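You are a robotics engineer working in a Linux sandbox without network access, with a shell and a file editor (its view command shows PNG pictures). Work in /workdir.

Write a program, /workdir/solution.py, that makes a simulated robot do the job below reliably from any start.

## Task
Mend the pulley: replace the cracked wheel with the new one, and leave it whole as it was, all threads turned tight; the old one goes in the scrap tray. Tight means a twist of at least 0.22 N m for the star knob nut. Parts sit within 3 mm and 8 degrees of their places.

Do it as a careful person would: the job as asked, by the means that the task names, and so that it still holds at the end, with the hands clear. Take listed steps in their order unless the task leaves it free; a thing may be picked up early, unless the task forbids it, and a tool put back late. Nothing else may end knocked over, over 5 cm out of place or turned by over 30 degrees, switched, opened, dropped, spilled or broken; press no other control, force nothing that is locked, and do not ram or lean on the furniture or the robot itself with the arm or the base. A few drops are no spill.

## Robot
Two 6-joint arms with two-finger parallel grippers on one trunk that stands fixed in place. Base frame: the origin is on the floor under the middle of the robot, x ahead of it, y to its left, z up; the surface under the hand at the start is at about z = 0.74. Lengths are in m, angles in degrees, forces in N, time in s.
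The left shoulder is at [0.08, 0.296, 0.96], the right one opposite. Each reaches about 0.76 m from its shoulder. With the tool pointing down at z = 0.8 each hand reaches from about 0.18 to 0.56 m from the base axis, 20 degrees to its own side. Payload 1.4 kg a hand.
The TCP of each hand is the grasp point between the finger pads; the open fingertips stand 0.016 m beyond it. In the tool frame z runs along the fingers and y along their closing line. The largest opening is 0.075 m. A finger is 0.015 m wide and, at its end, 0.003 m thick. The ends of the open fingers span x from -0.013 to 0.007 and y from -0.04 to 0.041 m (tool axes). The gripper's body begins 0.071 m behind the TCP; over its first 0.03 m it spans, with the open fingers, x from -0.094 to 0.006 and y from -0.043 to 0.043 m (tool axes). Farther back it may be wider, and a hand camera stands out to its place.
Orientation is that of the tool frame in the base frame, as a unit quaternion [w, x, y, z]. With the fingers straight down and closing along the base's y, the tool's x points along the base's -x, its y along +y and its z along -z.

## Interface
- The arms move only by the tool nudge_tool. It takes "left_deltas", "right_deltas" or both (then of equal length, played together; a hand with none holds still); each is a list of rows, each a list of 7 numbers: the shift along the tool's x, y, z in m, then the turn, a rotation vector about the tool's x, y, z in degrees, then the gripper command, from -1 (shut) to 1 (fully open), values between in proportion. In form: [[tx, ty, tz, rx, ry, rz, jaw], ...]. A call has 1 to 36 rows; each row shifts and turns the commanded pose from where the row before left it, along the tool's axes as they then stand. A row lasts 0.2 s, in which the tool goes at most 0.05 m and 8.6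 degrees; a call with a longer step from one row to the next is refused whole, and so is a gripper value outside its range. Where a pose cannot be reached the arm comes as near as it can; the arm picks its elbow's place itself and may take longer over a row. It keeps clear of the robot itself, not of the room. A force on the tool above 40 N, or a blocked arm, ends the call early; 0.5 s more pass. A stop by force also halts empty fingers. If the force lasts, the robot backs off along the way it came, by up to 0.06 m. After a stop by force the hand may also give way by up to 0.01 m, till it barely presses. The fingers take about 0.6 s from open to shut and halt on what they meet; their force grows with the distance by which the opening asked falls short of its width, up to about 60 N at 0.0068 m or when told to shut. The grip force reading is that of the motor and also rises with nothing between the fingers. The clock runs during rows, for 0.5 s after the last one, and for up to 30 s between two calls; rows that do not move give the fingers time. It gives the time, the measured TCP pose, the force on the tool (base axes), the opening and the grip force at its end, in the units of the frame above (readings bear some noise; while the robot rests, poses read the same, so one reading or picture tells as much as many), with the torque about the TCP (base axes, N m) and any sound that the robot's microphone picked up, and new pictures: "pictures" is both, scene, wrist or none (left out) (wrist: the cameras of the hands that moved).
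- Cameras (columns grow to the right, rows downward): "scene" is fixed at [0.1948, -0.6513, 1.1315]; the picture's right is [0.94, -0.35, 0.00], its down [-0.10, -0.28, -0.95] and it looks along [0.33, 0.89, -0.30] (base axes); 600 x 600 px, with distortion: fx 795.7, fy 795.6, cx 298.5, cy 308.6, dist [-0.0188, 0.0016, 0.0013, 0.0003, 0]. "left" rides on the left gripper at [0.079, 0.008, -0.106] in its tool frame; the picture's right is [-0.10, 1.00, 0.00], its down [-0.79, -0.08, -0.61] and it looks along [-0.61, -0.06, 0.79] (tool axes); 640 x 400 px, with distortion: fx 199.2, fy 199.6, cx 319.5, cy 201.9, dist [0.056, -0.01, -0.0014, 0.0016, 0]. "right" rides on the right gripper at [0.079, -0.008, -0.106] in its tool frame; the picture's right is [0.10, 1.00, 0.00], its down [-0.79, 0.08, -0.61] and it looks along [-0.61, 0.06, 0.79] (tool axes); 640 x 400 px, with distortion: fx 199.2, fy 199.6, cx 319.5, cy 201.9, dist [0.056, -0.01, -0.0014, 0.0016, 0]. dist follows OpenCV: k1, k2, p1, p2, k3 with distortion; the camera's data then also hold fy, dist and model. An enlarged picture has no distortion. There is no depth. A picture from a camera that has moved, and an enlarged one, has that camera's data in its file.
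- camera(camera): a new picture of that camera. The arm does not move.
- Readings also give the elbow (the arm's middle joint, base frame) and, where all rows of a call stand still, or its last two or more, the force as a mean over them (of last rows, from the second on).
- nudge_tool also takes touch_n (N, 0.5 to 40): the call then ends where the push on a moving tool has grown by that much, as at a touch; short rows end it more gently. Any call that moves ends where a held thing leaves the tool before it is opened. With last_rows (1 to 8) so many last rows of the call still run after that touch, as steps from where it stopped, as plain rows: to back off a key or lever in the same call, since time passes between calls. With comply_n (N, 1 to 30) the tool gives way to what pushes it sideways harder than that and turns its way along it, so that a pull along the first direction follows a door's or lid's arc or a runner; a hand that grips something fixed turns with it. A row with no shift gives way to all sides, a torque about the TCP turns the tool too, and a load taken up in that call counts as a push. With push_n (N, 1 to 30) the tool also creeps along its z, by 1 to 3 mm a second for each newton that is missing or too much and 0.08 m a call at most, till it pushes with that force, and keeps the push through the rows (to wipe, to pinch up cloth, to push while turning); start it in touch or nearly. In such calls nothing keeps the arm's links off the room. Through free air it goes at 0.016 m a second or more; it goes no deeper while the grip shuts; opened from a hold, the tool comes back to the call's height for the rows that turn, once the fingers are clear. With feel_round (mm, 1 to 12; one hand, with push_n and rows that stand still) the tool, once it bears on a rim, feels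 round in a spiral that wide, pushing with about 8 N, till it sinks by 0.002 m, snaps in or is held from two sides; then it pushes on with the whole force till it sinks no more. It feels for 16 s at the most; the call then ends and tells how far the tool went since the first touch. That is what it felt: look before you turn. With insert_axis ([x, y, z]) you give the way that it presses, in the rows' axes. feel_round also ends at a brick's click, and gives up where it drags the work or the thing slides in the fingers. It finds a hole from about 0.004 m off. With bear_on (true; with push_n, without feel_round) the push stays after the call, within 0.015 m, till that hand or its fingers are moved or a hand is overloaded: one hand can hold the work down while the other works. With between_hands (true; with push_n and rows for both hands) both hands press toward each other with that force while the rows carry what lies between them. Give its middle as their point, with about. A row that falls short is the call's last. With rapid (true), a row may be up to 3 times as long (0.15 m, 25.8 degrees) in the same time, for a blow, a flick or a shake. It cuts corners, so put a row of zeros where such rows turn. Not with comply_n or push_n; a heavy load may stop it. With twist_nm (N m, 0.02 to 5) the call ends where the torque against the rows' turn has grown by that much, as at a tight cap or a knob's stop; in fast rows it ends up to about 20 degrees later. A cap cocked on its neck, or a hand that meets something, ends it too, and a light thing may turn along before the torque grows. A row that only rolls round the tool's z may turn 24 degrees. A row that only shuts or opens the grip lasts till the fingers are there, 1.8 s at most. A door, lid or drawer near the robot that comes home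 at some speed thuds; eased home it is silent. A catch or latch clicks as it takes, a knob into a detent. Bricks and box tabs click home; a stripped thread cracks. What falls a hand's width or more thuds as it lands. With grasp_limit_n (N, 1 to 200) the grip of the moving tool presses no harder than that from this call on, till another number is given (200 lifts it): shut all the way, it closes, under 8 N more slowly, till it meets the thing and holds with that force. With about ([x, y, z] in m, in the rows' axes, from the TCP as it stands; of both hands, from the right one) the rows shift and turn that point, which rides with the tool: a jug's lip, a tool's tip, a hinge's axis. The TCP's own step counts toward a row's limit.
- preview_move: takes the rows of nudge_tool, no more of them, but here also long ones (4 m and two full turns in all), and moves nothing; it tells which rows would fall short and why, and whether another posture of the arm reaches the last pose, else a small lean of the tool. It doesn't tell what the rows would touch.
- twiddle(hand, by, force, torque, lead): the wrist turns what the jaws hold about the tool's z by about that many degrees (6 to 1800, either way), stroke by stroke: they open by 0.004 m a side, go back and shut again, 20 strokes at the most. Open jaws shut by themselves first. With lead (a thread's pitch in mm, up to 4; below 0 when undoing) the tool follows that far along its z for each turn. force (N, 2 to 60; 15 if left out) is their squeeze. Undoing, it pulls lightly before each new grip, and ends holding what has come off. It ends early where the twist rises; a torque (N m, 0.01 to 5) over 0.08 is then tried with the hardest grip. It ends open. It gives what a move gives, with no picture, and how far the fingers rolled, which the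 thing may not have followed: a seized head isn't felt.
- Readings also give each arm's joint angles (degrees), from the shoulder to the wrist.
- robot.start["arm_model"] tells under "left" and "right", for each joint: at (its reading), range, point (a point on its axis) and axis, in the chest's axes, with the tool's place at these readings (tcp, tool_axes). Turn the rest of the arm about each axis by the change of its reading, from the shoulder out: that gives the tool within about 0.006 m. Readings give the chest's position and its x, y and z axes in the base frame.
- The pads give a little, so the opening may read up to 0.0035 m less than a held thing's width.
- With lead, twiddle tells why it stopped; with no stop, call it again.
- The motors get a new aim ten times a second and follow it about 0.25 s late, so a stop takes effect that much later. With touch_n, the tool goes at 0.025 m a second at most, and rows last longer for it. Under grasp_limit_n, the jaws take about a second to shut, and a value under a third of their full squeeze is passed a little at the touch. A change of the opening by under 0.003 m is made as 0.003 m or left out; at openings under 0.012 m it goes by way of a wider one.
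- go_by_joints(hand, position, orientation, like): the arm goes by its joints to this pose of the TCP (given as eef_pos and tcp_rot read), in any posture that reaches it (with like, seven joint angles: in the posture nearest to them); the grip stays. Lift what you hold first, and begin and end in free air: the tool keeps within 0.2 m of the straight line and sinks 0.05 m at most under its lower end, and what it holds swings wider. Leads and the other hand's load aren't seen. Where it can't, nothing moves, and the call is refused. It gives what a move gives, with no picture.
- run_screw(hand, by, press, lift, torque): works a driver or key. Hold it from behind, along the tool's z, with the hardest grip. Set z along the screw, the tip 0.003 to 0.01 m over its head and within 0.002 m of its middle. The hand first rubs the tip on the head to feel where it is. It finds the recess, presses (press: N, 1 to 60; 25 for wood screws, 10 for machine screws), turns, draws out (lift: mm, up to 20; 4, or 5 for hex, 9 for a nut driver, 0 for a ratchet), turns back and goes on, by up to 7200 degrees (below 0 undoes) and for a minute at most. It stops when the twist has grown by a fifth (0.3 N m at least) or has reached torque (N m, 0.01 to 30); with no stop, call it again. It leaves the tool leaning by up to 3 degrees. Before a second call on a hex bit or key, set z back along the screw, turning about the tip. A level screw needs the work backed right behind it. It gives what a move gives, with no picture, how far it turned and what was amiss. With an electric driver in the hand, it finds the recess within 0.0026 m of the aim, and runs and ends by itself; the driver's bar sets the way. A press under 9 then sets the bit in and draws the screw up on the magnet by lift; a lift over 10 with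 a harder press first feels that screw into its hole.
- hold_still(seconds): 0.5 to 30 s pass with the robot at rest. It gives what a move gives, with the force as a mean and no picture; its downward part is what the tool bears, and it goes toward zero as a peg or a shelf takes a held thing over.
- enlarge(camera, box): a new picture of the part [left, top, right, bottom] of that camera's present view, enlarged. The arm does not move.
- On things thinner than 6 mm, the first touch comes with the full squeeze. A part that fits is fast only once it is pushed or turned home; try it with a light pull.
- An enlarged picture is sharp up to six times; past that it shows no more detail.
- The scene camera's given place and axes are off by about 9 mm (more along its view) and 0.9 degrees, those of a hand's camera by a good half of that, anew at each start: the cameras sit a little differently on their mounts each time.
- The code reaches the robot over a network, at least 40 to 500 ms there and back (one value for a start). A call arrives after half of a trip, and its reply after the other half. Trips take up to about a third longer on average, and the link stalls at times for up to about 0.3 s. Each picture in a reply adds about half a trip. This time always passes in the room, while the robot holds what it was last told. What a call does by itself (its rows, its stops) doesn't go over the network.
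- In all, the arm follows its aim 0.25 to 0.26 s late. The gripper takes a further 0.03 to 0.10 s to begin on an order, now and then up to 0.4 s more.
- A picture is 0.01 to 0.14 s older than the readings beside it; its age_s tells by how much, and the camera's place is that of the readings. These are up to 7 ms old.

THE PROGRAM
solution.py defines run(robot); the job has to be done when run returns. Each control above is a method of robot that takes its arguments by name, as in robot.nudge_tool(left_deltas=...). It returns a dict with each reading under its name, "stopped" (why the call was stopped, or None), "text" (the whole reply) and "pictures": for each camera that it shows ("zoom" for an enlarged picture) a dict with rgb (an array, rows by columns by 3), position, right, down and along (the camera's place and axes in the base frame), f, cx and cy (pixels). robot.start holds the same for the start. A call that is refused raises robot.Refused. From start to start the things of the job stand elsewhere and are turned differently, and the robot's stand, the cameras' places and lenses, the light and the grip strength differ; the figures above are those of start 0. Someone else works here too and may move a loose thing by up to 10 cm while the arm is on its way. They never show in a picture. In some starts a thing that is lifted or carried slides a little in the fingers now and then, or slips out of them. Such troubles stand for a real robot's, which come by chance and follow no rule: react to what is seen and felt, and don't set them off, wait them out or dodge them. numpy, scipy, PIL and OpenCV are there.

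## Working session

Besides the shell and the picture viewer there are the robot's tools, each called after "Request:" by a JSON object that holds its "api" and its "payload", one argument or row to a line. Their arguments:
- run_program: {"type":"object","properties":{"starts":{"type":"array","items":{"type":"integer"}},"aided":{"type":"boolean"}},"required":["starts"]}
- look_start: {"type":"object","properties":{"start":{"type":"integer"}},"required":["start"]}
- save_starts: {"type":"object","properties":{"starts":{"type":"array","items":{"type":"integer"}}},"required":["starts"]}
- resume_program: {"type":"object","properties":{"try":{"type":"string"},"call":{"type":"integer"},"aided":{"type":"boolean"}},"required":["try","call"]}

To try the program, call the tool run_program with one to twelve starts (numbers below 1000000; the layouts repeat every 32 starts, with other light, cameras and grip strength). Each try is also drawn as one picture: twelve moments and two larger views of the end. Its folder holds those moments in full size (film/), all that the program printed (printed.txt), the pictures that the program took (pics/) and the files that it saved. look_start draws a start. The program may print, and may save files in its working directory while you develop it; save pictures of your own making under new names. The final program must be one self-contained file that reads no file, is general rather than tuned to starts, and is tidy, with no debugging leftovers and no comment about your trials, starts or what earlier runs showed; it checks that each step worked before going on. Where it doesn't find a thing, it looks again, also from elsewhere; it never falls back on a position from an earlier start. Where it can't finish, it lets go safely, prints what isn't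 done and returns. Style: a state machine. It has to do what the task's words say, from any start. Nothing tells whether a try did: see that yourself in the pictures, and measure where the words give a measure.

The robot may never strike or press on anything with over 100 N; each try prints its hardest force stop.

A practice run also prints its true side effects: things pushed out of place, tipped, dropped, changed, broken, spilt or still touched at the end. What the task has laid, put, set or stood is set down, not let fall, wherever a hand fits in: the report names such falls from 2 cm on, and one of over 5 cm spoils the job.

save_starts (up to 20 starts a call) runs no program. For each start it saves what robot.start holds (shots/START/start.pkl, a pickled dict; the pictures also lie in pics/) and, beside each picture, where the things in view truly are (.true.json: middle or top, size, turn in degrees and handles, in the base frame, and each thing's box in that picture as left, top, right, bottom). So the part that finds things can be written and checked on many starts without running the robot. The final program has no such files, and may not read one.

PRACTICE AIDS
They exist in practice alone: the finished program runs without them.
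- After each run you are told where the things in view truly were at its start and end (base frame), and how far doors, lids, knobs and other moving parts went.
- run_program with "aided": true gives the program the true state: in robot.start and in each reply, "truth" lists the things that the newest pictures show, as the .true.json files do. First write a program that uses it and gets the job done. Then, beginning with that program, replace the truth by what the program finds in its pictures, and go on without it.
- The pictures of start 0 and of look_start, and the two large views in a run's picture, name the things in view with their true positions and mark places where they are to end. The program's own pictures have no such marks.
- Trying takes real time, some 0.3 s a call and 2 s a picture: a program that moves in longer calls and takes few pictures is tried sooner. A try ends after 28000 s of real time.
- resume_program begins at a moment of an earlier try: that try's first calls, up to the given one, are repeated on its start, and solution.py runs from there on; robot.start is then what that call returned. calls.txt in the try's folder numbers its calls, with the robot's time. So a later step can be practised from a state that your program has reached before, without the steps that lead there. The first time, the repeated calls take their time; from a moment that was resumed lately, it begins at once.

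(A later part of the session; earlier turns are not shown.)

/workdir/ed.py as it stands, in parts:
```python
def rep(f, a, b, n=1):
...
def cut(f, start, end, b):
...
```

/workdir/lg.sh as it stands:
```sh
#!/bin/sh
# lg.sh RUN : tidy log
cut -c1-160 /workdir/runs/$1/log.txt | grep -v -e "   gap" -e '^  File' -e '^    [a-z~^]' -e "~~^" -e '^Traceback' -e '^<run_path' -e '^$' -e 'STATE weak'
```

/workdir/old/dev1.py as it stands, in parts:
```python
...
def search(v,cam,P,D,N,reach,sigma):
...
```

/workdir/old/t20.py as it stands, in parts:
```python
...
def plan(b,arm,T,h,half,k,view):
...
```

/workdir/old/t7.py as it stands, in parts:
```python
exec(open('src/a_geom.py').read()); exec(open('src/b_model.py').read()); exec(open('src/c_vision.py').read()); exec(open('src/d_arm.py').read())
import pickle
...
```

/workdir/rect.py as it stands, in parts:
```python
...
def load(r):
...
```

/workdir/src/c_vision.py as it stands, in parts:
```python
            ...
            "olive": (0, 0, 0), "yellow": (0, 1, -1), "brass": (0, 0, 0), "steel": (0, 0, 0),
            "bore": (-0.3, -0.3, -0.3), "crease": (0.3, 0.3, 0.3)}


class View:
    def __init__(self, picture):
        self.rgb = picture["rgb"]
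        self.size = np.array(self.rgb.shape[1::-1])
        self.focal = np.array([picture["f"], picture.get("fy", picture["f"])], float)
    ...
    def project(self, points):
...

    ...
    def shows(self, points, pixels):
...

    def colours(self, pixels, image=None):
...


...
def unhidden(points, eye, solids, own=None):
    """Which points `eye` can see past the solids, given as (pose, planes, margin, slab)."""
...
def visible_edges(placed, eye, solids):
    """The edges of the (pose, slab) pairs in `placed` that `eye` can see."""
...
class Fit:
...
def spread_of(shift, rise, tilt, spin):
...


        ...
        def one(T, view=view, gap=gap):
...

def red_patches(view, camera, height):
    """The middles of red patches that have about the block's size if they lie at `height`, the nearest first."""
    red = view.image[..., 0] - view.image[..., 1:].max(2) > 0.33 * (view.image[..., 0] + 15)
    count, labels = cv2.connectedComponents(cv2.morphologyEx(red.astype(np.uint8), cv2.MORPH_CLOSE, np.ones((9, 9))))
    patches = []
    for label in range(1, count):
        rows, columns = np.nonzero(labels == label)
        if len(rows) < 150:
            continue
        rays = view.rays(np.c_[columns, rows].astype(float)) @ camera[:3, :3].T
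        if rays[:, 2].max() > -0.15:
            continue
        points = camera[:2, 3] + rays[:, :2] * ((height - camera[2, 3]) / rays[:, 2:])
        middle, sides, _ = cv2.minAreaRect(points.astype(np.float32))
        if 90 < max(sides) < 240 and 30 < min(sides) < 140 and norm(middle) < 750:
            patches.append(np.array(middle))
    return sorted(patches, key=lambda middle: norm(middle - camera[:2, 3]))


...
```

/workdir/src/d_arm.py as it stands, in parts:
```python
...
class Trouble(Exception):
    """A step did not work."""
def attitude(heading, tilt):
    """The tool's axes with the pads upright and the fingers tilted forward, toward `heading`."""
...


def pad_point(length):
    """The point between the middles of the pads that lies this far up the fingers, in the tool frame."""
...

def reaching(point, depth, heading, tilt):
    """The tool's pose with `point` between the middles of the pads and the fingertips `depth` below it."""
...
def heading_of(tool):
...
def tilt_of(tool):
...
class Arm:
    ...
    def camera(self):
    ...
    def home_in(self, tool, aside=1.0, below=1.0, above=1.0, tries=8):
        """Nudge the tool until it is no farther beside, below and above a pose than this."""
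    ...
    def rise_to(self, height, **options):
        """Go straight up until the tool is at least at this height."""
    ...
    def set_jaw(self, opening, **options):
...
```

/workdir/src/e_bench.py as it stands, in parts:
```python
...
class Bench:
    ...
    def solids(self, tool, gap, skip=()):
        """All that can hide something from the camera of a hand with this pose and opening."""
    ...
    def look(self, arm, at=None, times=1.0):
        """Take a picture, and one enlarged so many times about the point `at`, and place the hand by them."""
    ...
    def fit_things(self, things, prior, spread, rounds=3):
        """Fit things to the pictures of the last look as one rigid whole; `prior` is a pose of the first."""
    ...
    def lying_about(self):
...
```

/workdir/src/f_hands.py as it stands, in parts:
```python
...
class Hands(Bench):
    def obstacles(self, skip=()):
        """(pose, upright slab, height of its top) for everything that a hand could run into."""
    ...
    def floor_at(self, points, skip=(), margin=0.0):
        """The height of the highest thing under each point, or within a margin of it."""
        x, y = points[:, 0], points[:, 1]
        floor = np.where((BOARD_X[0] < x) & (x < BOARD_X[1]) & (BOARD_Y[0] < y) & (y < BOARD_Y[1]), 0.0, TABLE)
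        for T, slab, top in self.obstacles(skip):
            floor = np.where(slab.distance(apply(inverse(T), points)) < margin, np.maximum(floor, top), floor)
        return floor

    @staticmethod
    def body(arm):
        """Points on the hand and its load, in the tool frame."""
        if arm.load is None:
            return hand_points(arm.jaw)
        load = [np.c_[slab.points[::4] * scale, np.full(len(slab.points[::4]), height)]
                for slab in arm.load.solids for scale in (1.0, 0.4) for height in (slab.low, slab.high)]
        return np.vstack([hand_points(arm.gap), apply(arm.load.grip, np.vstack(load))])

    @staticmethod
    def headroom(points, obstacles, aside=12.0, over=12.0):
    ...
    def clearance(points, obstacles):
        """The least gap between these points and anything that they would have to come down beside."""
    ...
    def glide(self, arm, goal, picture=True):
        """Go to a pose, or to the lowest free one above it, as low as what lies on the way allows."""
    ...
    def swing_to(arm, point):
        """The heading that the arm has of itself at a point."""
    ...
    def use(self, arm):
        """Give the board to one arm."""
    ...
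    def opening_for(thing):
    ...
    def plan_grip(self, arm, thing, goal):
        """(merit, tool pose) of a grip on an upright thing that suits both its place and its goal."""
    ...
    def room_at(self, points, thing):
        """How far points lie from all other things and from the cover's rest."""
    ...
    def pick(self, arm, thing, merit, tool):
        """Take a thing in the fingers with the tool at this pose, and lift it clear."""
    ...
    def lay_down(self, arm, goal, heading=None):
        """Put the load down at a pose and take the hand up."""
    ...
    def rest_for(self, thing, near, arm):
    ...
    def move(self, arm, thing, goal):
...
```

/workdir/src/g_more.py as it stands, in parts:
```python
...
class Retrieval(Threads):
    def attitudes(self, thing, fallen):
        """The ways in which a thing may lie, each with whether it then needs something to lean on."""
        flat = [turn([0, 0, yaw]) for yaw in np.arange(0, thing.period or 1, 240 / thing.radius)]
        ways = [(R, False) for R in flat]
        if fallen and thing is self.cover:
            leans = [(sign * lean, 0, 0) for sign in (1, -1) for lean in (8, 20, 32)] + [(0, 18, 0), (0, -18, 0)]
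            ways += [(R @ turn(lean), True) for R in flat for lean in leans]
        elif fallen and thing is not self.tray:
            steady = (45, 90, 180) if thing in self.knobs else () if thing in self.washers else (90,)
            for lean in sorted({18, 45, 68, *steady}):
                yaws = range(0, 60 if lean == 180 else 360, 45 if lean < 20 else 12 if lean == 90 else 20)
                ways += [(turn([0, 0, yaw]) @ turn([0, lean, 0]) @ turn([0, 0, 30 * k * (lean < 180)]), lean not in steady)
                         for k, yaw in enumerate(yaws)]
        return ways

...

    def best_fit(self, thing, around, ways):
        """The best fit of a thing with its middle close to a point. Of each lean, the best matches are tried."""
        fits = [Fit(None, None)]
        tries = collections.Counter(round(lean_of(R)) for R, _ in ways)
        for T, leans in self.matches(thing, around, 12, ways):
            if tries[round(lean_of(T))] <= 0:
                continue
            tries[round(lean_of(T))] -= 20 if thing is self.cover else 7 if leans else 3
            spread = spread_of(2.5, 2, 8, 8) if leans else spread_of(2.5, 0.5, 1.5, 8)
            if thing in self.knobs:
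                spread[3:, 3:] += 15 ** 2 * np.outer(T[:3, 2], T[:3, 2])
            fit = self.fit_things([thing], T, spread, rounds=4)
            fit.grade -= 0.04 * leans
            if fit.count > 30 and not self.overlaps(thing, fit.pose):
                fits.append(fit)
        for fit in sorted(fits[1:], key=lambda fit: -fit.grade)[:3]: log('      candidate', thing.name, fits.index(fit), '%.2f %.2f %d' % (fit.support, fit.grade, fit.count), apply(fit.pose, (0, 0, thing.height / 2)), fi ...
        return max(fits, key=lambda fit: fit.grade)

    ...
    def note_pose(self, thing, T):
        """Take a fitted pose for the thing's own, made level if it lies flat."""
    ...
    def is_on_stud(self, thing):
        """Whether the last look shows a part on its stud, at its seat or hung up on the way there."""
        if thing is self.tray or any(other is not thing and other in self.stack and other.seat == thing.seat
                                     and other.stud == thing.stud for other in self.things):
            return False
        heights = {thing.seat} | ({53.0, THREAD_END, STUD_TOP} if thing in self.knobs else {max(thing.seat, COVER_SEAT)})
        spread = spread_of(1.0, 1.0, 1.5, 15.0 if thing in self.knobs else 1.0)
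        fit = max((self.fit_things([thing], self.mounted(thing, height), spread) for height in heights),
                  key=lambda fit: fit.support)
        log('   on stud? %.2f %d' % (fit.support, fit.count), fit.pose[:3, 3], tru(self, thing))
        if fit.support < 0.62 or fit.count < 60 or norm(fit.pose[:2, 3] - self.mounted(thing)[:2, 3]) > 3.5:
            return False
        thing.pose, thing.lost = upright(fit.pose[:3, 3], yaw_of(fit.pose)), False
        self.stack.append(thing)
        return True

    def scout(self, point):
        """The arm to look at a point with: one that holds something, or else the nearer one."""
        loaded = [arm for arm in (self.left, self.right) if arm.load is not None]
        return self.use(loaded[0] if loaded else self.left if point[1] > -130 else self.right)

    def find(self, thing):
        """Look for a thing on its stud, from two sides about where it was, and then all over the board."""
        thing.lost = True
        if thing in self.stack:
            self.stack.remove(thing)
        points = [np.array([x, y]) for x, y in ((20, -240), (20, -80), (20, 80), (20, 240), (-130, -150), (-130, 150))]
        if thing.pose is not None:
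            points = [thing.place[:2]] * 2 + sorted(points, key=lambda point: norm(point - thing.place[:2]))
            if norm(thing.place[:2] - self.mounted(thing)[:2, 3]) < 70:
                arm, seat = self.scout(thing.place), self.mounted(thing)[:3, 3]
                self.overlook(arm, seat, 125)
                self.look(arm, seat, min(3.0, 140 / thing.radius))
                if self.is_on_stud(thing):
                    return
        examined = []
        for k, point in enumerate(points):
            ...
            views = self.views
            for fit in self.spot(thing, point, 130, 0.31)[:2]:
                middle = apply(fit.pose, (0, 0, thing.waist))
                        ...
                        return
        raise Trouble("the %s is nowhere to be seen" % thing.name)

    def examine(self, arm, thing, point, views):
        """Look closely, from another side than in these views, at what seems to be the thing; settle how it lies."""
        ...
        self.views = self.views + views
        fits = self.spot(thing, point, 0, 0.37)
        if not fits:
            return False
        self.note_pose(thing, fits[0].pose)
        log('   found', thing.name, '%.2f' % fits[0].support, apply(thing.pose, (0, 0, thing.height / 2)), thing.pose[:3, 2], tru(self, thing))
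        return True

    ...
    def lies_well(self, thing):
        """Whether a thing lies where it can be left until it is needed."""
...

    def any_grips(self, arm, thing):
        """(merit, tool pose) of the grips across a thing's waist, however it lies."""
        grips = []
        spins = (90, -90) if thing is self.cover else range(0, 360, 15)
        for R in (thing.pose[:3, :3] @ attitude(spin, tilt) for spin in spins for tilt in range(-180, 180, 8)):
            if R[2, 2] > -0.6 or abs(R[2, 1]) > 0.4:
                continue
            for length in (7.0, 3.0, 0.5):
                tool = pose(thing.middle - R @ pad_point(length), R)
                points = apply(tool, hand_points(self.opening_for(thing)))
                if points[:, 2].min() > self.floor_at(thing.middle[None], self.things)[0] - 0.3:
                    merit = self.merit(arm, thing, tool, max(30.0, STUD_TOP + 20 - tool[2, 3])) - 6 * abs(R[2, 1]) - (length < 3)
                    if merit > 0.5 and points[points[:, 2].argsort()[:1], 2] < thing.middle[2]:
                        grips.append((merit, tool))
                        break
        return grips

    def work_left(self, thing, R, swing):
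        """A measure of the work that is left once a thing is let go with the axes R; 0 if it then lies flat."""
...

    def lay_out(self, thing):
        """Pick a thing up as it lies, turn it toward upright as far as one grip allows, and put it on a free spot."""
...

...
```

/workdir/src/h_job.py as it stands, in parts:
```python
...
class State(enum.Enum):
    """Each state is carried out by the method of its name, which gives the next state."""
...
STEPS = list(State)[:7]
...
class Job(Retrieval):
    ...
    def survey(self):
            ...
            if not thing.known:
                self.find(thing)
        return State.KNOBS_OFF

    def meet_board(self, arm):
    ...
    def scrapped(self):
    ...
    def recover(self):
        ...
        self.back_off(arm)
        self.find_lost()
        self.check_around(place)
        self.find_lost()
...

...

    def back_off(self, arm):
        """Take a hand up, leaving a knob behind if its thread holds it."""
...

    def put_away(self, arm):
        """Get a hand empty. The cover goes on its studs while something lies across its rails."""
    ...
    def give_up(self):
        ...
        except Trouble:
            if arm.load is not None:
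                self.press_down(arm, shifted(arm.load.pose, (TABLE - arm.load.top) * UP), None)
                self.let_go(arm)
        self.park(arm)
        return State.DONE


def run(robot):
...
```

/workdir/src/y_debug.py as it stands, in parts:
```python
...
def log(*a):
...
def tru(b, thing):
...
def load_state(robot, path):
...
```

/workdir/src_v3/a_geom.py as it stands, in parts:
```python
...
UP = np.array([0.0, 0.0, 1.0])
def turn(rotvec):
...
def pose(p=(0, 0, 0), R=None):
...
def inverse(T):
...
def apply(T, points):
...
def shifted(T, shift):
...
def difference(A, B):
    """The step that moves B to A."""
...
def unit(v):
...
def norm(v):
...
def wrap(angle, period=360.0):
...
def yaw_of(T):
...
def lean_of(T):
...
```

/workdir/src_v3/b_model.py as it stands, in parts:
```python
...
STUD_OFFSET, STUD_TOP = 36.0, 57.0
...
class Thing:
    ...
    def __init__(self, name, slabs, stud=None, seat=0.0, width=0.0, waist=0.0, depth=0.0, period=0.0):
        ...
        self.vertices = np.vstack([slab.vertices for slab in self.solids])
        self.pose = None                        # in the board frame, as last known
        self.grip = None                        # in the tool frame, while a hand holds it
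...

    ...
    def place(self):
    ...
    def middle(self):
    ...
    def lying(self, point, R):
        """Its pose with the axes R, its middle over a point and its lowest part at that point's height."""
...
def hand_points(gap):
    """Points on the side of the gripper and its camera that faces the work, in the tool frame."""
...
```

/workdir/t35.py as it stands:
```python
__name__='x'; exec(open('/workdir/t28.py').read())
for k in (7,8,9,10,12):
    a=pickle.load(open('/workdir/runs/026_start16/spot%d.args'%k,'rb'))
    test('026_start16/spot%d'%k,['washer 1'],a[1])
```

View /tmp/m.png

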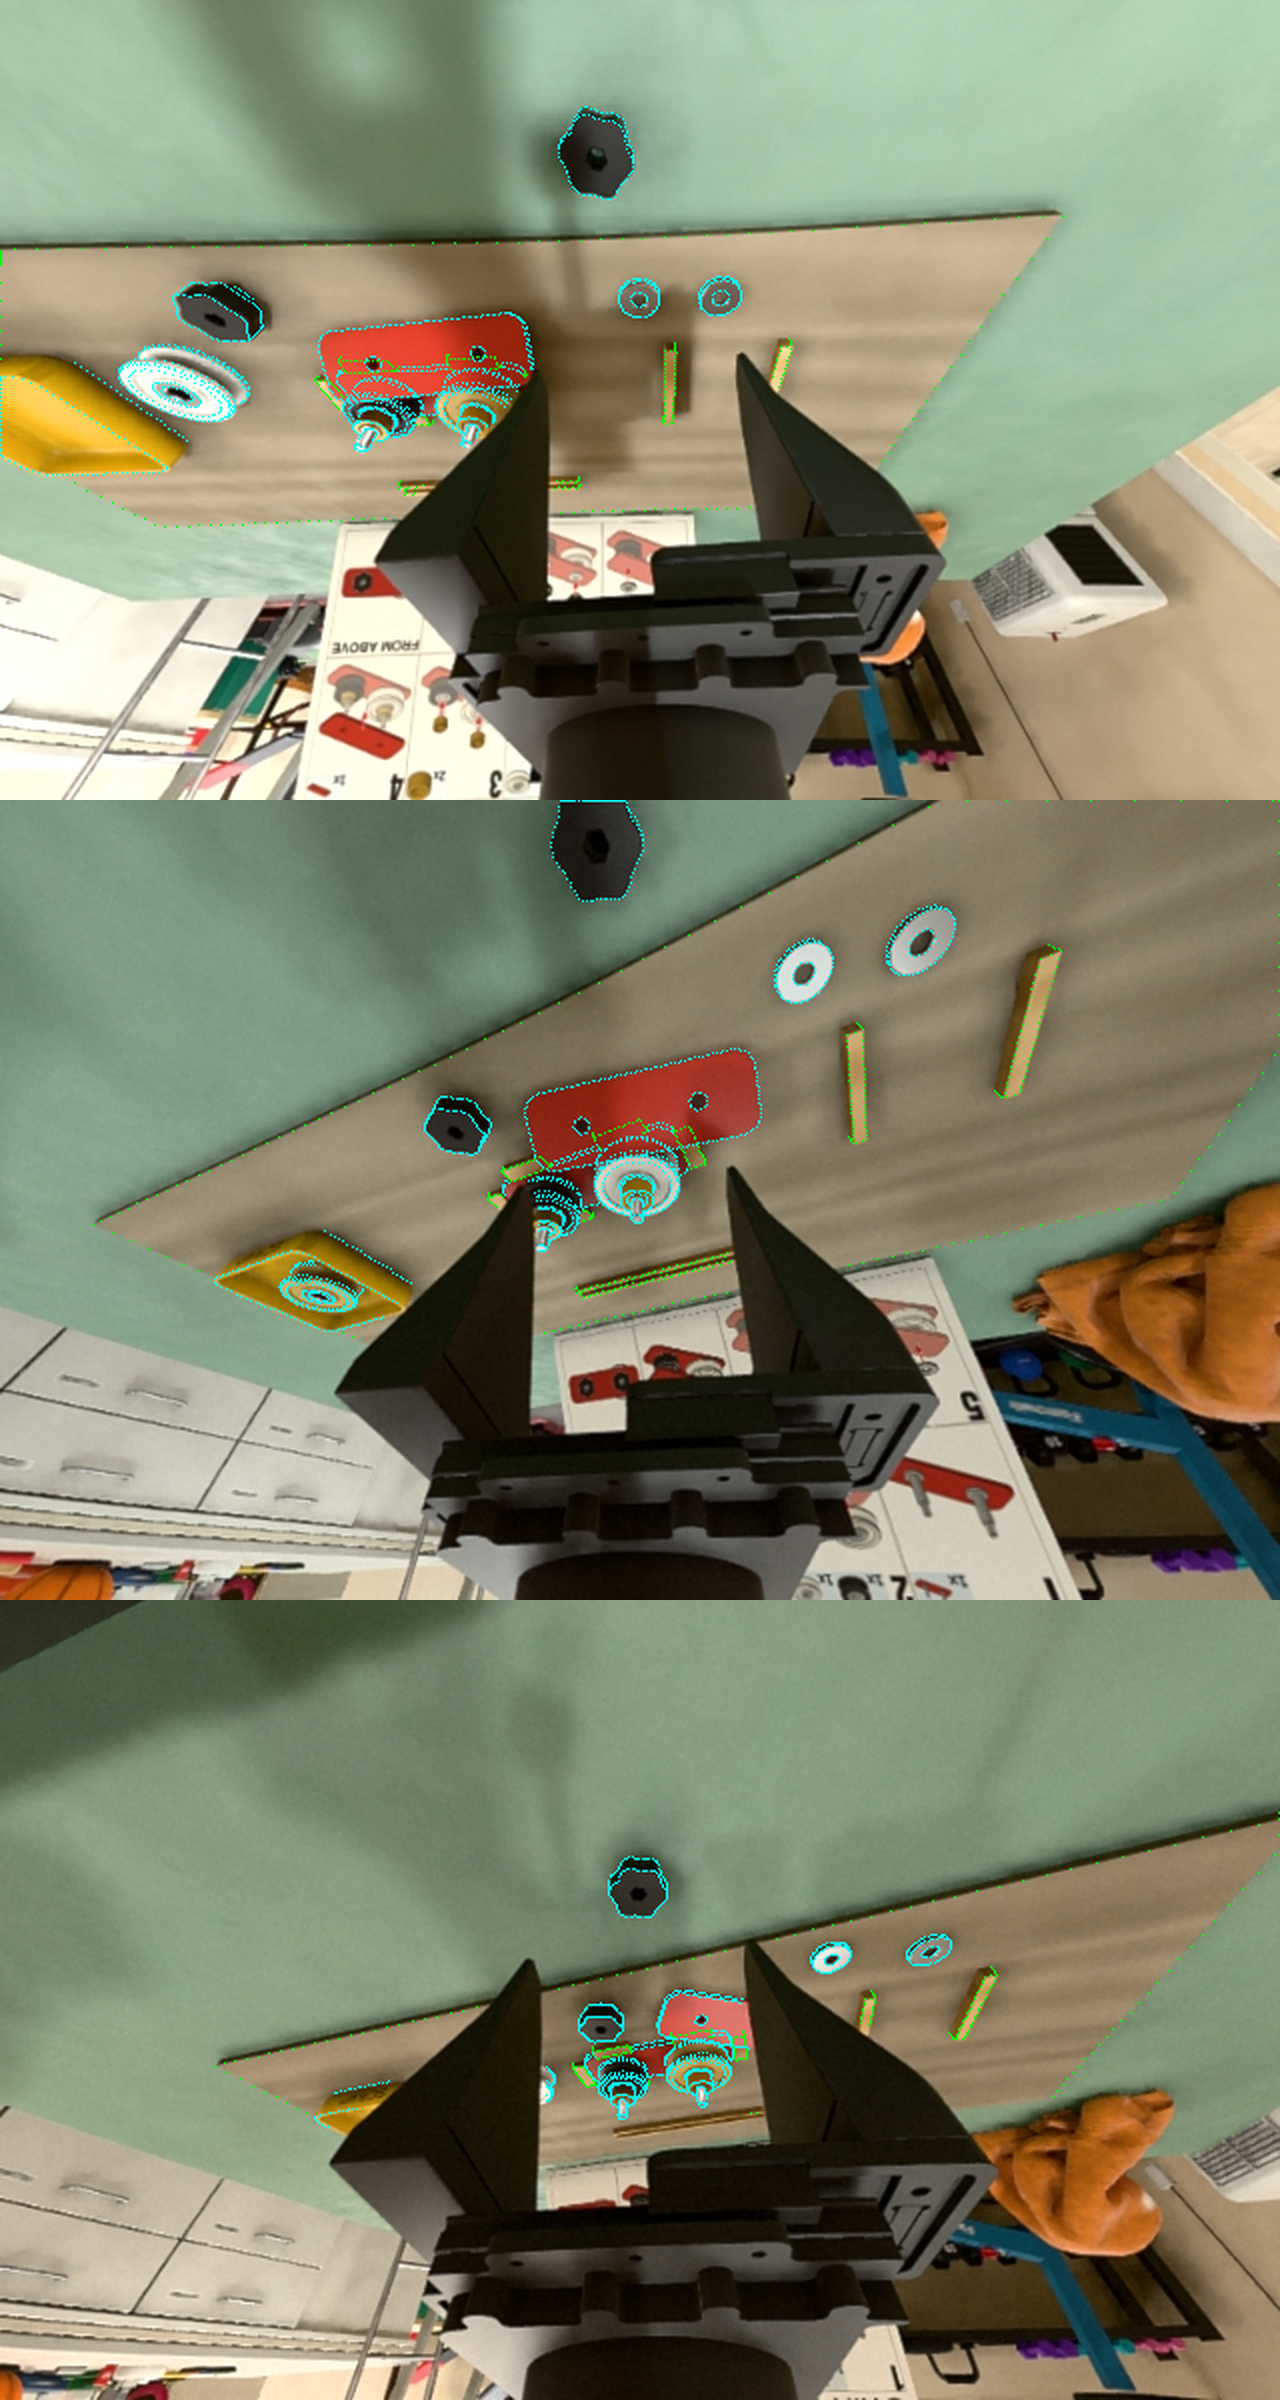

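```bash
cd /workdir && cat > ex.py <<'E'
import glob,pickle,re,sys
for d in sorted(glob.glob('/workdir/runs/%s_*'%sys.argv[1])):
    L=open(d+'/log.txt').read().splitlines()
    for i,l in enumerate(L):
        m=re.match(r'STATE (spot\d+)\.pkl',l)
        if m:
            a=pickle.load(open(d+'/'+m.group(1)+'.args','rb'))
            if a[2]==0:
                nxt=[x for x in L[i+1:i+5] if 'found' in x]
                c=re.search(r'(\d\.\d\d) (\d\.\d\d) (\d+) \[(.*?)\]',L[i+1])
                if not c: print(d.split('_')[-1],a[0],'none'); continue
                print(d.split('_')[-1],a[0],c.group(1),c.group(2),c.group(3),[round(float(v)) for v in c.group(4).split()],re.sub(' +',' ',nxt[0].split('TRUE')[1]) if nxt else 'REJ')
E
python3 ex.py 029 | grep -v start21; for d in runs/029_*; do echo "${d##*_}: $(./lg.sh ${d#runs/} | awk '/== REBUILD/{f=1} f&&/^pick/{printf " | %s:",substr($2,1,4)} f&&/landed/{printf "L"} f&&/TROUBLE/{printf " T"}')"; done
```

```text
start0 cover 0.74 0.71 1158 [-8, 198, 12]  [ -7. 198. 9.6] t0
start0 washer 1 0.78 0.57 388 [-84, 150, 1]  [-84. 150. 0.] t0
start1 cover 0.46 0.40 894 [-43, 11, 12]  [-45. 14. 17.] t40
start1 knob 1 0.79 0.70 850 [-150, 133, 1]  [-70. 101. 40.5] t1
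start1 knob 2 0.90 0.82 532 [-81, -91, 11]  [-82. 40. -0.5] t0
start1 knob 1 0.79 0.72 614 [-159, 139, 8]  [-159. 139. 9.] t90
start1 knob 1 0.85 0.78 492 [-157, 141, 1]  [-158. 141. -9.5] t0
start1 cover 0.62 0.56 836 [-44, 14, 16]  [-45. 14. 17.] t39
start1 cover 0.62 0.56 886 [-44, 14, 16]  [-45. 14. 17.] t39
start10 knob 2 0.29 0.19 490 [-75, 80, 15] REJ
start10 knob 2 0.38 0.33 556 [-3, -213, 14] REJ
start10 knob 2 0.32 0.30 474 [116, -46, 14] REJ
start10 knob 2 0.29 0.19 550 [120, 31, 22] REJ
start10 knob 2 0.33 0.20 376 [-65, 112, 13] REJ
start10 knob 2 0.39 0.29 604 [-7, -230, 21] REJ
start10 knob 2 0.32 0.27 478 [-23, -235, 19] REJ
start10 knob 2 0.35 0.29 584 [-43, 46, 17] REJ
start10 knob 2 0.32 0.24 508 [-84, 108, 11] REJ
start10 knob 2 0.45 0.35 432 [56, -314, 18] REJ
start10 knob 2 0.27 0.24 394 [-28, -250, 18] REJ
start10 knob 2 0.29 0.20 582 [-30, 250, 19] REJ
start10 knob 2 0.42 0.25 385 [-87, 95, 8] REJ
start10 knob 2 0.45 0.38 548 [3, -214, 14]  [-70. 100. -0.5] t0
start10 knob 2 0.35 0.29 614 [17, -231, 17] REJ
start10 knob 2 0.53 0.40 434 [55, -274, 17]  [-70. 100. -0.5] t0
start10 knob 2 0.28 0.23 524 [25, -348, 17] REJ
start10 knob 2 0.36 0.31 514 [-17, -348, 17] REJ
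start10 knob 2 0.40 0.27 568 [57, -318, 20] REJ
start10 knob 2 0.18 0.14 578 [-1, -228, 43] REJ
start10 knob 2 0.39 0.28 496 [51, -311, 23] REJ
start10 knob 2 0.27 0.21 494 [3, -253, 19] REJ
start11 cracked wheel 0.83 0.65 1178 [-177, -8, 1]  [-177. -8. -9.] t0
start16 knob 2 0.62 0.58 592 [-60, 42, 17]  [-61. 41. 18.] t90
start16 knob 2 0.70 0.62 508 [-51, 31, 10]  [-51. 30. -0.5] t0
start16 spacer 1 0.74 0.56 348 [-59, -18, 5]  [-59. -18. 0.] t0
start16 cracked wheel 0.65 0.45 1164 [-89, -30, 17]  [-90. -30. 17.] t14
start16 cracked wheel 0.72 0.56 1176 [-170, -30, 1]  [-171. -30. -9.] t0
start19 washer 1 0.44 0.28 276 [-75, 60, 5] REJ
start19 washer 1 0.76 0.56 390 [-39, 71, 1]  [-39. 71. 0.] t0
start19 new wheel 0.71 0.66 1178 [-45, -118, 10]  [ -45. -118. 0.] t0
start20 spacer 1 0.78 0.60 394 [-37, 5, 6]  [-37. 5. 6.] t180
start20 spacer 1 0.92 0.67 310 [-54, -6, 5]  [-55. -5. 6.] t180
start20 spacer 1 0.95 0.73 394 [-55, -5, 6]  [-55. -5. 6.] t180
start25 knob 2 0.71 0.60 476 [-51, 10, 11]  [-51. 10. -0.5] t0
start25 washer 1 0.23 0.16 392 [-44, 133, 2] REJ
start25 washer 1 0.78 0.57 386 [-72, 217, 1]  [-72. 218. 2.] t180
start25 cover 0.80 0.70 944 [-36, 80, 6]  [-36. 81. 7.] t11
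start25 knob 2 0.95 0.84 444 [-185, 32, 1]  [-185. 32. -9.5] t0
start25 cover 0.81 0.75 1046 [-36, 81, 7]  [-36. 81. 7.] t11
start25 cover 0.81 0.73 1130 [-36, 80, 7]  [-36. 81. 7.] t11
start5 spacer 1 0.95 0.70 344 [-66, -17, 6]  [-67. -17. 0.] t0
start5 spacer 1 0.91 0.71 396 [-58, -15, 6]  [-58. -15. 0.] t0
start5 cover 0.55 0.48 724 [-44, 58, 14]  [-45. 58. 17.] t37
start5 knob 2 0.45 0.43 440 [-188, 83, 6]  [-190. 86. 5.] t42
start5 knob 2 0.76 0.70 590 [-191, 86, 6]  [-190. 86. 5.] t42
start5 knob 2 0.93 0.83 476 [-159, 91, 2]  [-159. 90. -9.5] t0
start5 cover 0.25 0.15 926 [-130, 120, 52] REJ
start5 cover 0.55 0.49 1188 [-46, 58, 16]  [-45. 58. 17.] t37
start5 cover 0.57 0.50 1188 [-46, 58, 16]  [-45. 58. 17.] t37
start6 new wheel 0.51 0.42 1000 [-5, 2, 31]  [-4. 2. 31.] t40
start6 new wheel 0.78 0.73 1178 [-70, -110, 10]  [ -70. -110. 0.] t0
start6 knob 2 0.68 0.60 508 [-22, -6, 57]  [-22. -6. 46.5] t0
start0:  | new:L | spac:LL | cove: T | cove: | cove:L | wash: T | wash:L | wash:L | knob:L | knob:L
start1: 
start10: 
start11:  | new:L | spac:L | cove:L | wash:L | wash:L | knob:L | knob:L
start16:  | new:L | spac:LL | cove:L | wash:L | wash:L | knob:L | knob:L
start19:  | new:L | spac:L | cove:L | wash:L | wash:L | knob:L | knob:L
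start20:  | new:L | spac: T | spac: T | spac: T | spac:L | cove:L | wash:L | wash:L | knob:LL | knob:L
start21: 
start25: 
start5:  | new:L | spac: T | spac: | spac:L | cove: T | knob: T | knob: | knob: T T T
start6:  | new: T | new: | new:L | spac:L | cove:L | wash:L | wash:LL | knob:LLL | knob: T | knob: | knob:L
start9:  | new:L | spac:LL | cove:LL | wash:L | wash:LL | knob:L | knob:L
```

```bash
cd /workdir && cat > t38.py <<'E'
exec(open('/workdir/off.py').read())
import random
fs=glob.glob('/workdir/runs/029_*/spot*.pkl')+glob.glob('/workdir/runs/026_*/spot*.pkl')
fs=[f for f in fs if '029_start21' not in f and '026_start0' not in f]; random.seed(0); random.shuffle(fs)
D=collections.defaultdict(list)
def tint(c):
    l=np.log(c+8); return np.stack([l[...,1],l[...,0]-l[...,1],l[...,2]-l[...,1]],-1)
for f in fs[:220]:
    b=load_state(None,f); v=b.views[0]; eye=v.camera[:3,3]; sol=b.solids(v.tool,v.gap)
    def cols(p):
        loc=apply(inverse(v.camera),p);px=v.project(loc);px=px[v.shows(loc,px)]
        return tint(v.colours(px[None])[0]) if len(px)>10 else None
    g=np.stack(np.meshgrid(np.arange(-100,200,30),np.arange(-370,371,30),0.),-1).reshape(-1,3)
    ref=np.median(cols(g[unhidden(g,eye,sol)]),0); D['boardabs'].append(ref[None])
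    D['board'].append(cols(g[unhidden(g,eye,sol)])-ref)
    g=g[g[:,0]<-40]+(-90,0,-9);c=cols(g[unhidden(g,eye,sol)])
    if c is not None: D['table'].append(c-ref)
    for t in b.lying_about()+[x for x in (b.cover,b.old_wheel,b.spacers[0]) if x in b.stack]:
        e=visible_edges([(t.pose,s) for s in t.slabs if not s.hole],eye,sol)
        if len(e.at)<25 or norm(t.place-eye)>330: continue
        c=cols(e.at-2.2*e.out)
        if c is not None: D[t.name.rstrip(' 12')].append(c-ref)
for k,v in D.items():
    a=np.vstack(v);m=np.array([np.median(x,0) for x in v])
    print('%-14s %3d'%(k,len(v)),'med',np.median(a,0),'pts 15/85',np.percentile(a,15,0),np.percentile(a,85,0),'views 3/97',np.percentile(m,3,0),np.percentile(m,97,0))
E
python3 t38.py
```

```text
boardabs       220 med [ 4.99  0.11 -0.21] pts 15/85 [ 4.82  0.09 -0.23] [ 5.1   0.14 -0.19] views 3/97 [ 4.76  0.06 -0.25] [ 5.15  0.15 -0.13]
board          220 med [0. 0. 0.] pts 15/85 [-0.15 -0.01 -0.03] [0.09 0.01 0.02] views 3/97 [-0.  0.  0.] [0. 0. 0.]
table          178 med [ 0.2  -0.28  0.05] pts 15/85 [ 0.07 -0.3   0.03] [ 0.27 -0.26  0.06] views 3/97 [ 0.02 -0.3   0.03] [ 0.31 -0.25  0.07]
washer          92 med [ 0.13 -0.07  0.14] pts 15/85 [-0.3  -0.11  0.05] [ 0.45 -0.02  0.18] views 3/97 [-0.63 -0.13 -0.06] [0.55 0.04 0.21]
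knob           194 med [-1.1  -0.02  0.05] pts 15/85 [-1.61 -0.09 -0.35] [-0.65  0.08  0.15] views 3/97 [-1.66 -0.11 -0.22] [-0.4   0.08  0.17]
spacer          43 med [-0.24  0.15 -0.93] pts 15/85 [-0.58  0.06 -1.39] [ 0.14  0.22 -0.36] views 3/97 [-0.6   0.03 -1.43] [ 0.31  0.22 -0.18]
cover           92 med [-0.77  0.95 -0.14] pts 15/85 [-1.1   0.66 -0.38] [-0.46  1.14  0.05] views 3/97 [-1.12  0.58 -0.43] [-0.36  1.15  0.08]
cracked wheel   75 med [-0.35  0.12 -0.53] pts 15/85 [-0.73  0.06 -0.98] [ 0.04  0.21 -0.28] views 3/97 [-0.64  0.06 -0.95] [ 0.02  0.18 -0.34]
new wheel       39 med [ 0.37 -0.08  0.13] pts 15/85 [ 0.04 -0.09  0.1 ] [ 0.5  -0.06  0.14] views 3/97 [-0.   -0.1   0.08] [ 0.59 -0.05  0.16]
scrap tray      49 med [ 0.09  0.16 -1.12] pts 15/85 [-0.12  0.13 -1.6 ] [ 0.22  0.19 -0.82] views 3/97 [-0.9   0.12 -1.63] [ 0.21  0.19 -0.83]
```

```bash
cd /workdir && python3 - <<'E'
from ed import *
rep('c_vision.py','''"crease": (0.3, 0.3, 0.3)}
''','''"crease": (0.3, 0.3, 0.3)}
# The least and the most of log(green), log(red / green) and log(blue / green) that a colour shows.
TINTS = {"red": ((0, 0.55, -9), (9, 9, 9)), "black": ((0, -0.3, -0.7), (4.55, 0.35, 9)),
         "white": ((4.6, -0.1, -0.24), (9, 0.16, 9)), "steel": ((4.2, -0.1, -0.3), (9, 0.22, 9)),
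         "olive": ((3.6, 0, -9), (9, 0.42, -0.36)), "brass": ((3.6, 0, -9), (9, 0.55, -0.42)),
         "yellow": ((0, 0, -9), (9, 0.55, -0.7))}
''')
rep('c_vision.py','''def red_patches(''','''def tinted(colours, name):
    """Which colours could be the named one."""
    red, green, blue = np.moveaxis(np.log(colours + 8), -1, 0)
    tints, (least, most) = np.stack([green, red - green, blue - green], -1), TINTS[name]
    return ((tints > least) & (tints < most)).all(-1)


def red_patches(''')
rep('g_more.py','''    def best_fit(self''','''    def colour_share(self, thing, T):
        """How much of a thing with the pose T has the thing's colour in the last look."""
        shares = [np.zeros(1)]
        for view in self.views:
            solids = self.solids(view.tool, view.gap, skip=[thing])
            edges = visible_edges([(T, slab) for slab in thing.slabs if not slab.hole], view.camera[:3, 3], solids)
            local = apply(inverse(view.camera), edges.at - 2 * edges.out)
            pixels = view.project(local)
            if view.shows(local, pixels).any():
                shares.append(tinted(view.colours(pixels[None, view.shows(local, pixels)])[0], thing.solids[0].colour))
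        return np.concatenate(shares).mean()

    def best_fit(self''')
rep('g_more.py','''            fit.grade -= 0.04 * leans
''','''            fit.grade = fit.grade * min(1.0, 0.4 + 0.8 * self.colour_share(thing, fit.pose)) - 0.03 * leans
''')
rep('g_more.py','for lean in (8, 20, 32)]','for lean in (10, 24, 38)]')
rep('g_more.py','self.spot(thing, point, 130, 0.31)[:2]','self.spot(thing, point, 130, 0.28)[:2]')
rep('g_more.py','self.spot(thing, point, 0, 0.37)','self.spot(thing, point, 0, 0.34)')
rep('g_more.py','''        self.note_pose(thing, fits[0].pose)
''','''        self.note_pose(thing, self.fit_things([thing], fits[0].pose, spread_of(2.5, 2.5, 5, 5), rounds=5).pose)
''')
rep('g_more.py','''and then all over the board."""''','''and then all over the board."""''')
rep('g_more.py','''                if self.is_on_stud(thing):
                    return
''','''                if self.is_on_stud(thing):
                    return True
''')
rep('g_more.py','''                        return
        raise Trouble("the %s is nowhere to be seen" % thing.name)
''','''                        return True
        return False

    def find_lost(self):
        """Look for all that is lost, the large things first, since they may hide small ones."""
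        for thing in sorted(self.things, key=lambda thing: -thing.radius):
            if thing.lost:
                self.find(thing)

    def insist_on_all(self):
        for thing in self.things:
            if not thing.known:
                raise Trouble("the %s is nowhere to be seen" % thing.name)
''')
cut('g_more.py','    def any_grips','    def work_left','''    def any_grips(self, arm, thing):
        """(merit, tool pose) of the grips across a thing's waist, however it lies; on the cover also toward its ends."""
        spins, offsets = ((90, -90), (0, 12, -12, 28, -28, 46, -46)) if thing is self.cover else (range(0, 360, 15), (0,))
        ways = [thing.pose[:3, :3] @ attitude(spin, tilt) for spin in spins for tilt in range(-180, 180, 8)]
        floor, grips = self.floor_at(thing.middle[None], self.things)[0], []
        for R in (R for R in ways if R[2, 2] < -0.6 and abs(R[2, 1]) < 0.4):
            for offset, length in itertools.product(offsets, (7.0, 3.0, 0.5)):
                point = apply(thing.pose, (0, offset, thing.waist))
                tool = pose(point - R @ pad_point(length), R)
                if floor - 0.3 < apply(tool, hand_points(self.opening_for(thing)))[:, 2].min() < point[2]:
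                    merit = self.merit(arm, thing, tool, max(30.0, STUD_TOP + 20 - tool[2, 3]))
                    merit -= 6 * abs(R[2, 1]) + (length < 3)
                    if merit > 0.5:
                        grips.append((merit, tool))
                        break
        return grips

''')
cut('g_more.py','    def lay_out',None,'''    def plan_lay_out(self, arm, thing, spot):
        """(cost, merit, tool pose, the thing's axes in the end) for each way to take a thing and put it on a spot."""
        grips, swing, plans = self.any_grips(arm, thing), self.swing_to(arm, spot), []
        headings = [-90.0] if thing is self.cover else swing + np.arange(-90, 91, 30)
        for heading, tilt in itertools.product(headings, range(-36, 53, 4)) if grips else []:
            ease = self.merit(arm, thing, reaching(spot + thing.waist * UP, min(thing.waist, 7), heading, tilt), 70.0)
            for merit, tool in grips if ease > 2 else []:
                R = attitude(heading, tilt) @ tool[:3, :3].T @ thing.pose[:3, :3]
                odd = abs(tilt - 14) + abs(tilt_of(tool) - 14) + abs(wrap(heading - heading_of(tool))) / 4
                plans.append((self.work_left(thing, R, swing) + 0.5 / merit + 0.5 / ease + odd / 400, merit, tool, R))
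        return plans

    def lay_out(self, thing):
        """Take a thing as it lies, if it can be, turn it toward upright as far as one grip allows, and lay it free."""
        for arm in self.arms_for(thing):
            spot = self.rest_for(thing, thing.place, arm)
            if lean_of(thing.pose) < 5 and self.plan_grip(arm, thing, spot)[0] > 1.5:
                self.move(arm, thing, spot)
                return True
            plans = self.plan_lay_out(arm, thing, spot[:3, 3])
            if plans:
                _, merit, tool, R = min(plans, key=lambda plan: plan[0])
                log('lay out', thing.name, 'lean %.0f -> %.0f' % (lean_of(thing.pose), lean_of(R)), spot[:3, 3])
                self.pick(self.use(arm), thing, merit, tool)
                self.lay_down(arm, thing.lying(spot[:3, 3], R))
                thing.lost = True
                return True
        return False

    def arms_for(self, thing):
        return [self.left] if thing is self.cover or thing.place[1] > 0 else [self.left, self.right]

    def plan_shove(self, arm, thing):
        """(gain, tool poses) for each way to push a thing toward more room with the shut fingertips."""
        skin, plans = apply(thing.pose, thing.skin), []
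        others, everything = self.obstacles([thing]), self.obstacles()
        for way in (turn([0, 0, angle])[:, 0] for angle in range(0, 360, 15)):
            side, lengths = np.cross(UP, way), np.arange(0, 81, 8)
            rooms = np.array([self.room_at(skin + length * way, thing).min() for length in lengths])
            gains = np.where(np.minimum.accumulate(rooms) > rooms[0] - 2, np.minimum(rooms, 16) - rooms[0] - lengths / 10, 0)
            for share in (0, 0.06, -0.06, 0.14, -0.14, 0.25, -0.25) if gains.max() > 3 else []:
                lane = skin[np.abs((skin - thing.middle) @ side - share * np.ptp(skin @ side)) < 4]
                touch = max(lane[lane @ way < (lane @ way).min() + 3], key=lambda point: point[2])
                path = touch + np.r_[-9, lengths[:gains.argmax() + 1] - 3][:, None] * way
                path[:, 2] = self.floor_at(path, [thing], 5.0).max() + 1.5
                for turned in (0, 45, -45, 85, -85) if path[0, 2] < touch[2] - 1.5 else []:
                    tools = [reaching(point + 3 * UP, 3, self.swing_to(arm, touch) + turned, 20) for point in path]
                    room = min(self.clearance(apply(tool, hand_points(0)), others if k else everything)
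                               for k, tool in enumerate(tools))
                    if room > -3 and min(arm.ease(shifted(tools[0], 60 * UP)), arm.ease(tools[0]), arm.ease(tools[-1])) > 2:
                        plans.append((gains.max() + 3 * min(room, 3) - 40 * abs(share), tools))
        return plans

    def shove(self, thing):
        """Push a thing away from what hems it in, if that can be done."""
        for arm in self.arms_for(thing):
            plans = self.plan_shove(arm, thing)
            if plans:
                tools = max(plans, key=lambda plan: plan[0])[1]
                log('shove', thing.name, tools[0][:3, 3], tools[-1][:3, 3], 'heading %.0f' % heading_of(tools[0]))
                self.use(arm).set_jaw(0)
                self.glide(arm, tools[0])
                self.look(arm)
                arm.home_in(shifted(tools[0], (arm.tool[2, 3] - tools[0][2, 3]) * UP), 1.5, 3.0, 3.0)
                arm.home_in(shifted(tools[0], 12 * UP), 1.5, 3.0, 3.0)
                for tool in tools:
                    arm.home_in(tool, 3.0, 1.5, 1.0, tries=3)
                    log('   pushed', difference(arm.tool, tool)[:3], arm.force, tru(self, thing))
                    if norm(difference(arm.tool, tool)[:3]) > 6:
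                        break
                thing.lost = True
                arm.home_in(shifted(arm.tool, 4 * unit(tools[0][:3, 3] - tools[-1][:3, 3])), 2.0, 3.0, 3.0, tries=3)
                arm.rise_to(STUD_TOP + 30)
                return True
        return False

    def tidy(self):
        """See to it that all loose things are found and lie well."""
        for _ in range(10):
            self.find_lost()
            strays = sorted((thing for thing in self.lying_about() if not self.lies_well(thing)),
                            key=lambda thing: (thing is self.cover, -thing.top))
            if not any(map(self.lay_out, strays)) and not any(map(self.shove, strays)):
                break
        self.insist_on_all()
''')
rep('b_model.py','''        self.pose = None  ''','''        self.skin = np.vstack([np.c_[slab.points, np.full(len(slab.points), height)]
                               for slab in self.solids for height in (slab.low, slab.high)])
        self.pose = None  ''')
cut('f_hands.py','        load = [np.c_[slab.points[::4]','\n    @staticmethod\n    def headroom','''        skin = arm.load.skin[::4]
        return np.vstack([hand_points(arm.gap), apply(arm.load.grip, np.vstack([skin, skin * (0.4, 0.4, 1)]))])
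''')
cut('h_job.py','''        self.find_lost()
        self.put_away(arm)''','    def back_off','''        if arm.load is not None:
            self.find_lost()
            self.put_away(arm)
        self.tidy()
        return self.step if self.scrapped() else min(self.step, State.SCRAP, key=STEPS.index)

''')
rep('h_job.py','''                self.find(thing)
        return State.KNOBS_OFF''','''                self.find(thing)
        self.insist_on_all()
        return State.KNOBS_OFF''')
E
cat > t39.py <<'E'
exec(open('/workdir/off.py').read())
for s in (1,5,25):
    b=load_state(None,'/workdir/runs/029_start%d/exc.pkl'%s); b.cover.lost=False
    t=time.time();p=b.plan_lay_out(b.left,b.cover,b.rest[:3,3]);print(s,b.cover.place,yaw_of(b.cover.pose),len(p),time.time()-t)
    for c,m,T,R in sorted(p,key=lambda x:x[0])[:2]: print('   ',round(c,2),round(m,1),T[:3,3],heading_of(T),tilt_of(T),lean_of(R),yaw_of(R))
    t=time.time();p=b.plan_shove(b.left,b.cover);print('  shove',len(p),time.time()-t)
    for g,T in sorted(p,key=lambda x:-x[0])[:3]: print('   ',round(g,1),T[0][:3,3],T[-1][:3,3],heading_of(T[0]))
E
python3 t39.py; python3 t35.py
```

```text
1 [-42.53  14.32  14.02] 5.069252887496774 0 0.0013823509216308594
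  shove 62 1.54880952835083
    26.4 [-15.26  17.35  46.31] [-61.26  17.35  46.31] -99.73916471079582
    24.0 [-15.96  19.03  46.31] [-60.39  30.93  46.31] -99.28368995560628
    24.0 [-16.04  25.36  46.31] [-62.04  25.36  46.31] -98.82569325689474
5 [-44.05  57.63  14.03] -10.405601590610402 0 0.001402139663696289
  shove 105 2.1472442150115967
    27.2 [-16.48  67.95  46.32] [-54.48  67.95  46.32] -101.51040218321006
    24.8 [-18.78  53.74  46.32] [-47.76  61.5   46.32] -103.14678678397647
    24.5 [-20.25  55.23  46.32] [-58.25  55.23  46.32] 68.48959781678995
25 [-35.46  80.26   4.49] -29.703187080115015 68 0.37931036949157715
    0.22 8.1 [-26.1  101.95  21.6 ] 60.315707691614236 11.750943612531438 0.0 -179.99999999999997
    0.29 8.1 [-26.1  101.95  21.6 ] 60.315707691614236 11.750943612531438 3.999999999999403 -179.99999999999997
  shove 87 1.9821534156799316
    24.4 [-4.81 75.34 24.34] [-42.81  75.34  24.34] 44.930997811391045
    24.4 [-0.68 73.41 24.34] [-38.68  73.41  24.34] 84.93099781139104
    19.7 [-0.67 86.68 24.34] [-38.67  86.68  24.34] -85.06900218860896
026_start16/spot7 washer 1 3.2s was [-39. 100.  52.]
026_start16/spot8 washer 1 3.0s was [-39. 100.  52.]
    0.52 0.32 124 [-3. 89.  9.] lean 41
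    0.48 0.31 194 [-18.  63.  47.] lean 1
026_start16/spot9 washer 1 3.0s was [-39. 100.  52.]
    0.53 0.36 194 [-19.  63.  46.] lean 3
026_start16/spot10 washer 1 2.9s was [-39. 100.  52.]
026_start16/spot12 washer 1 2.5s was [-39. 100.  52.]
```

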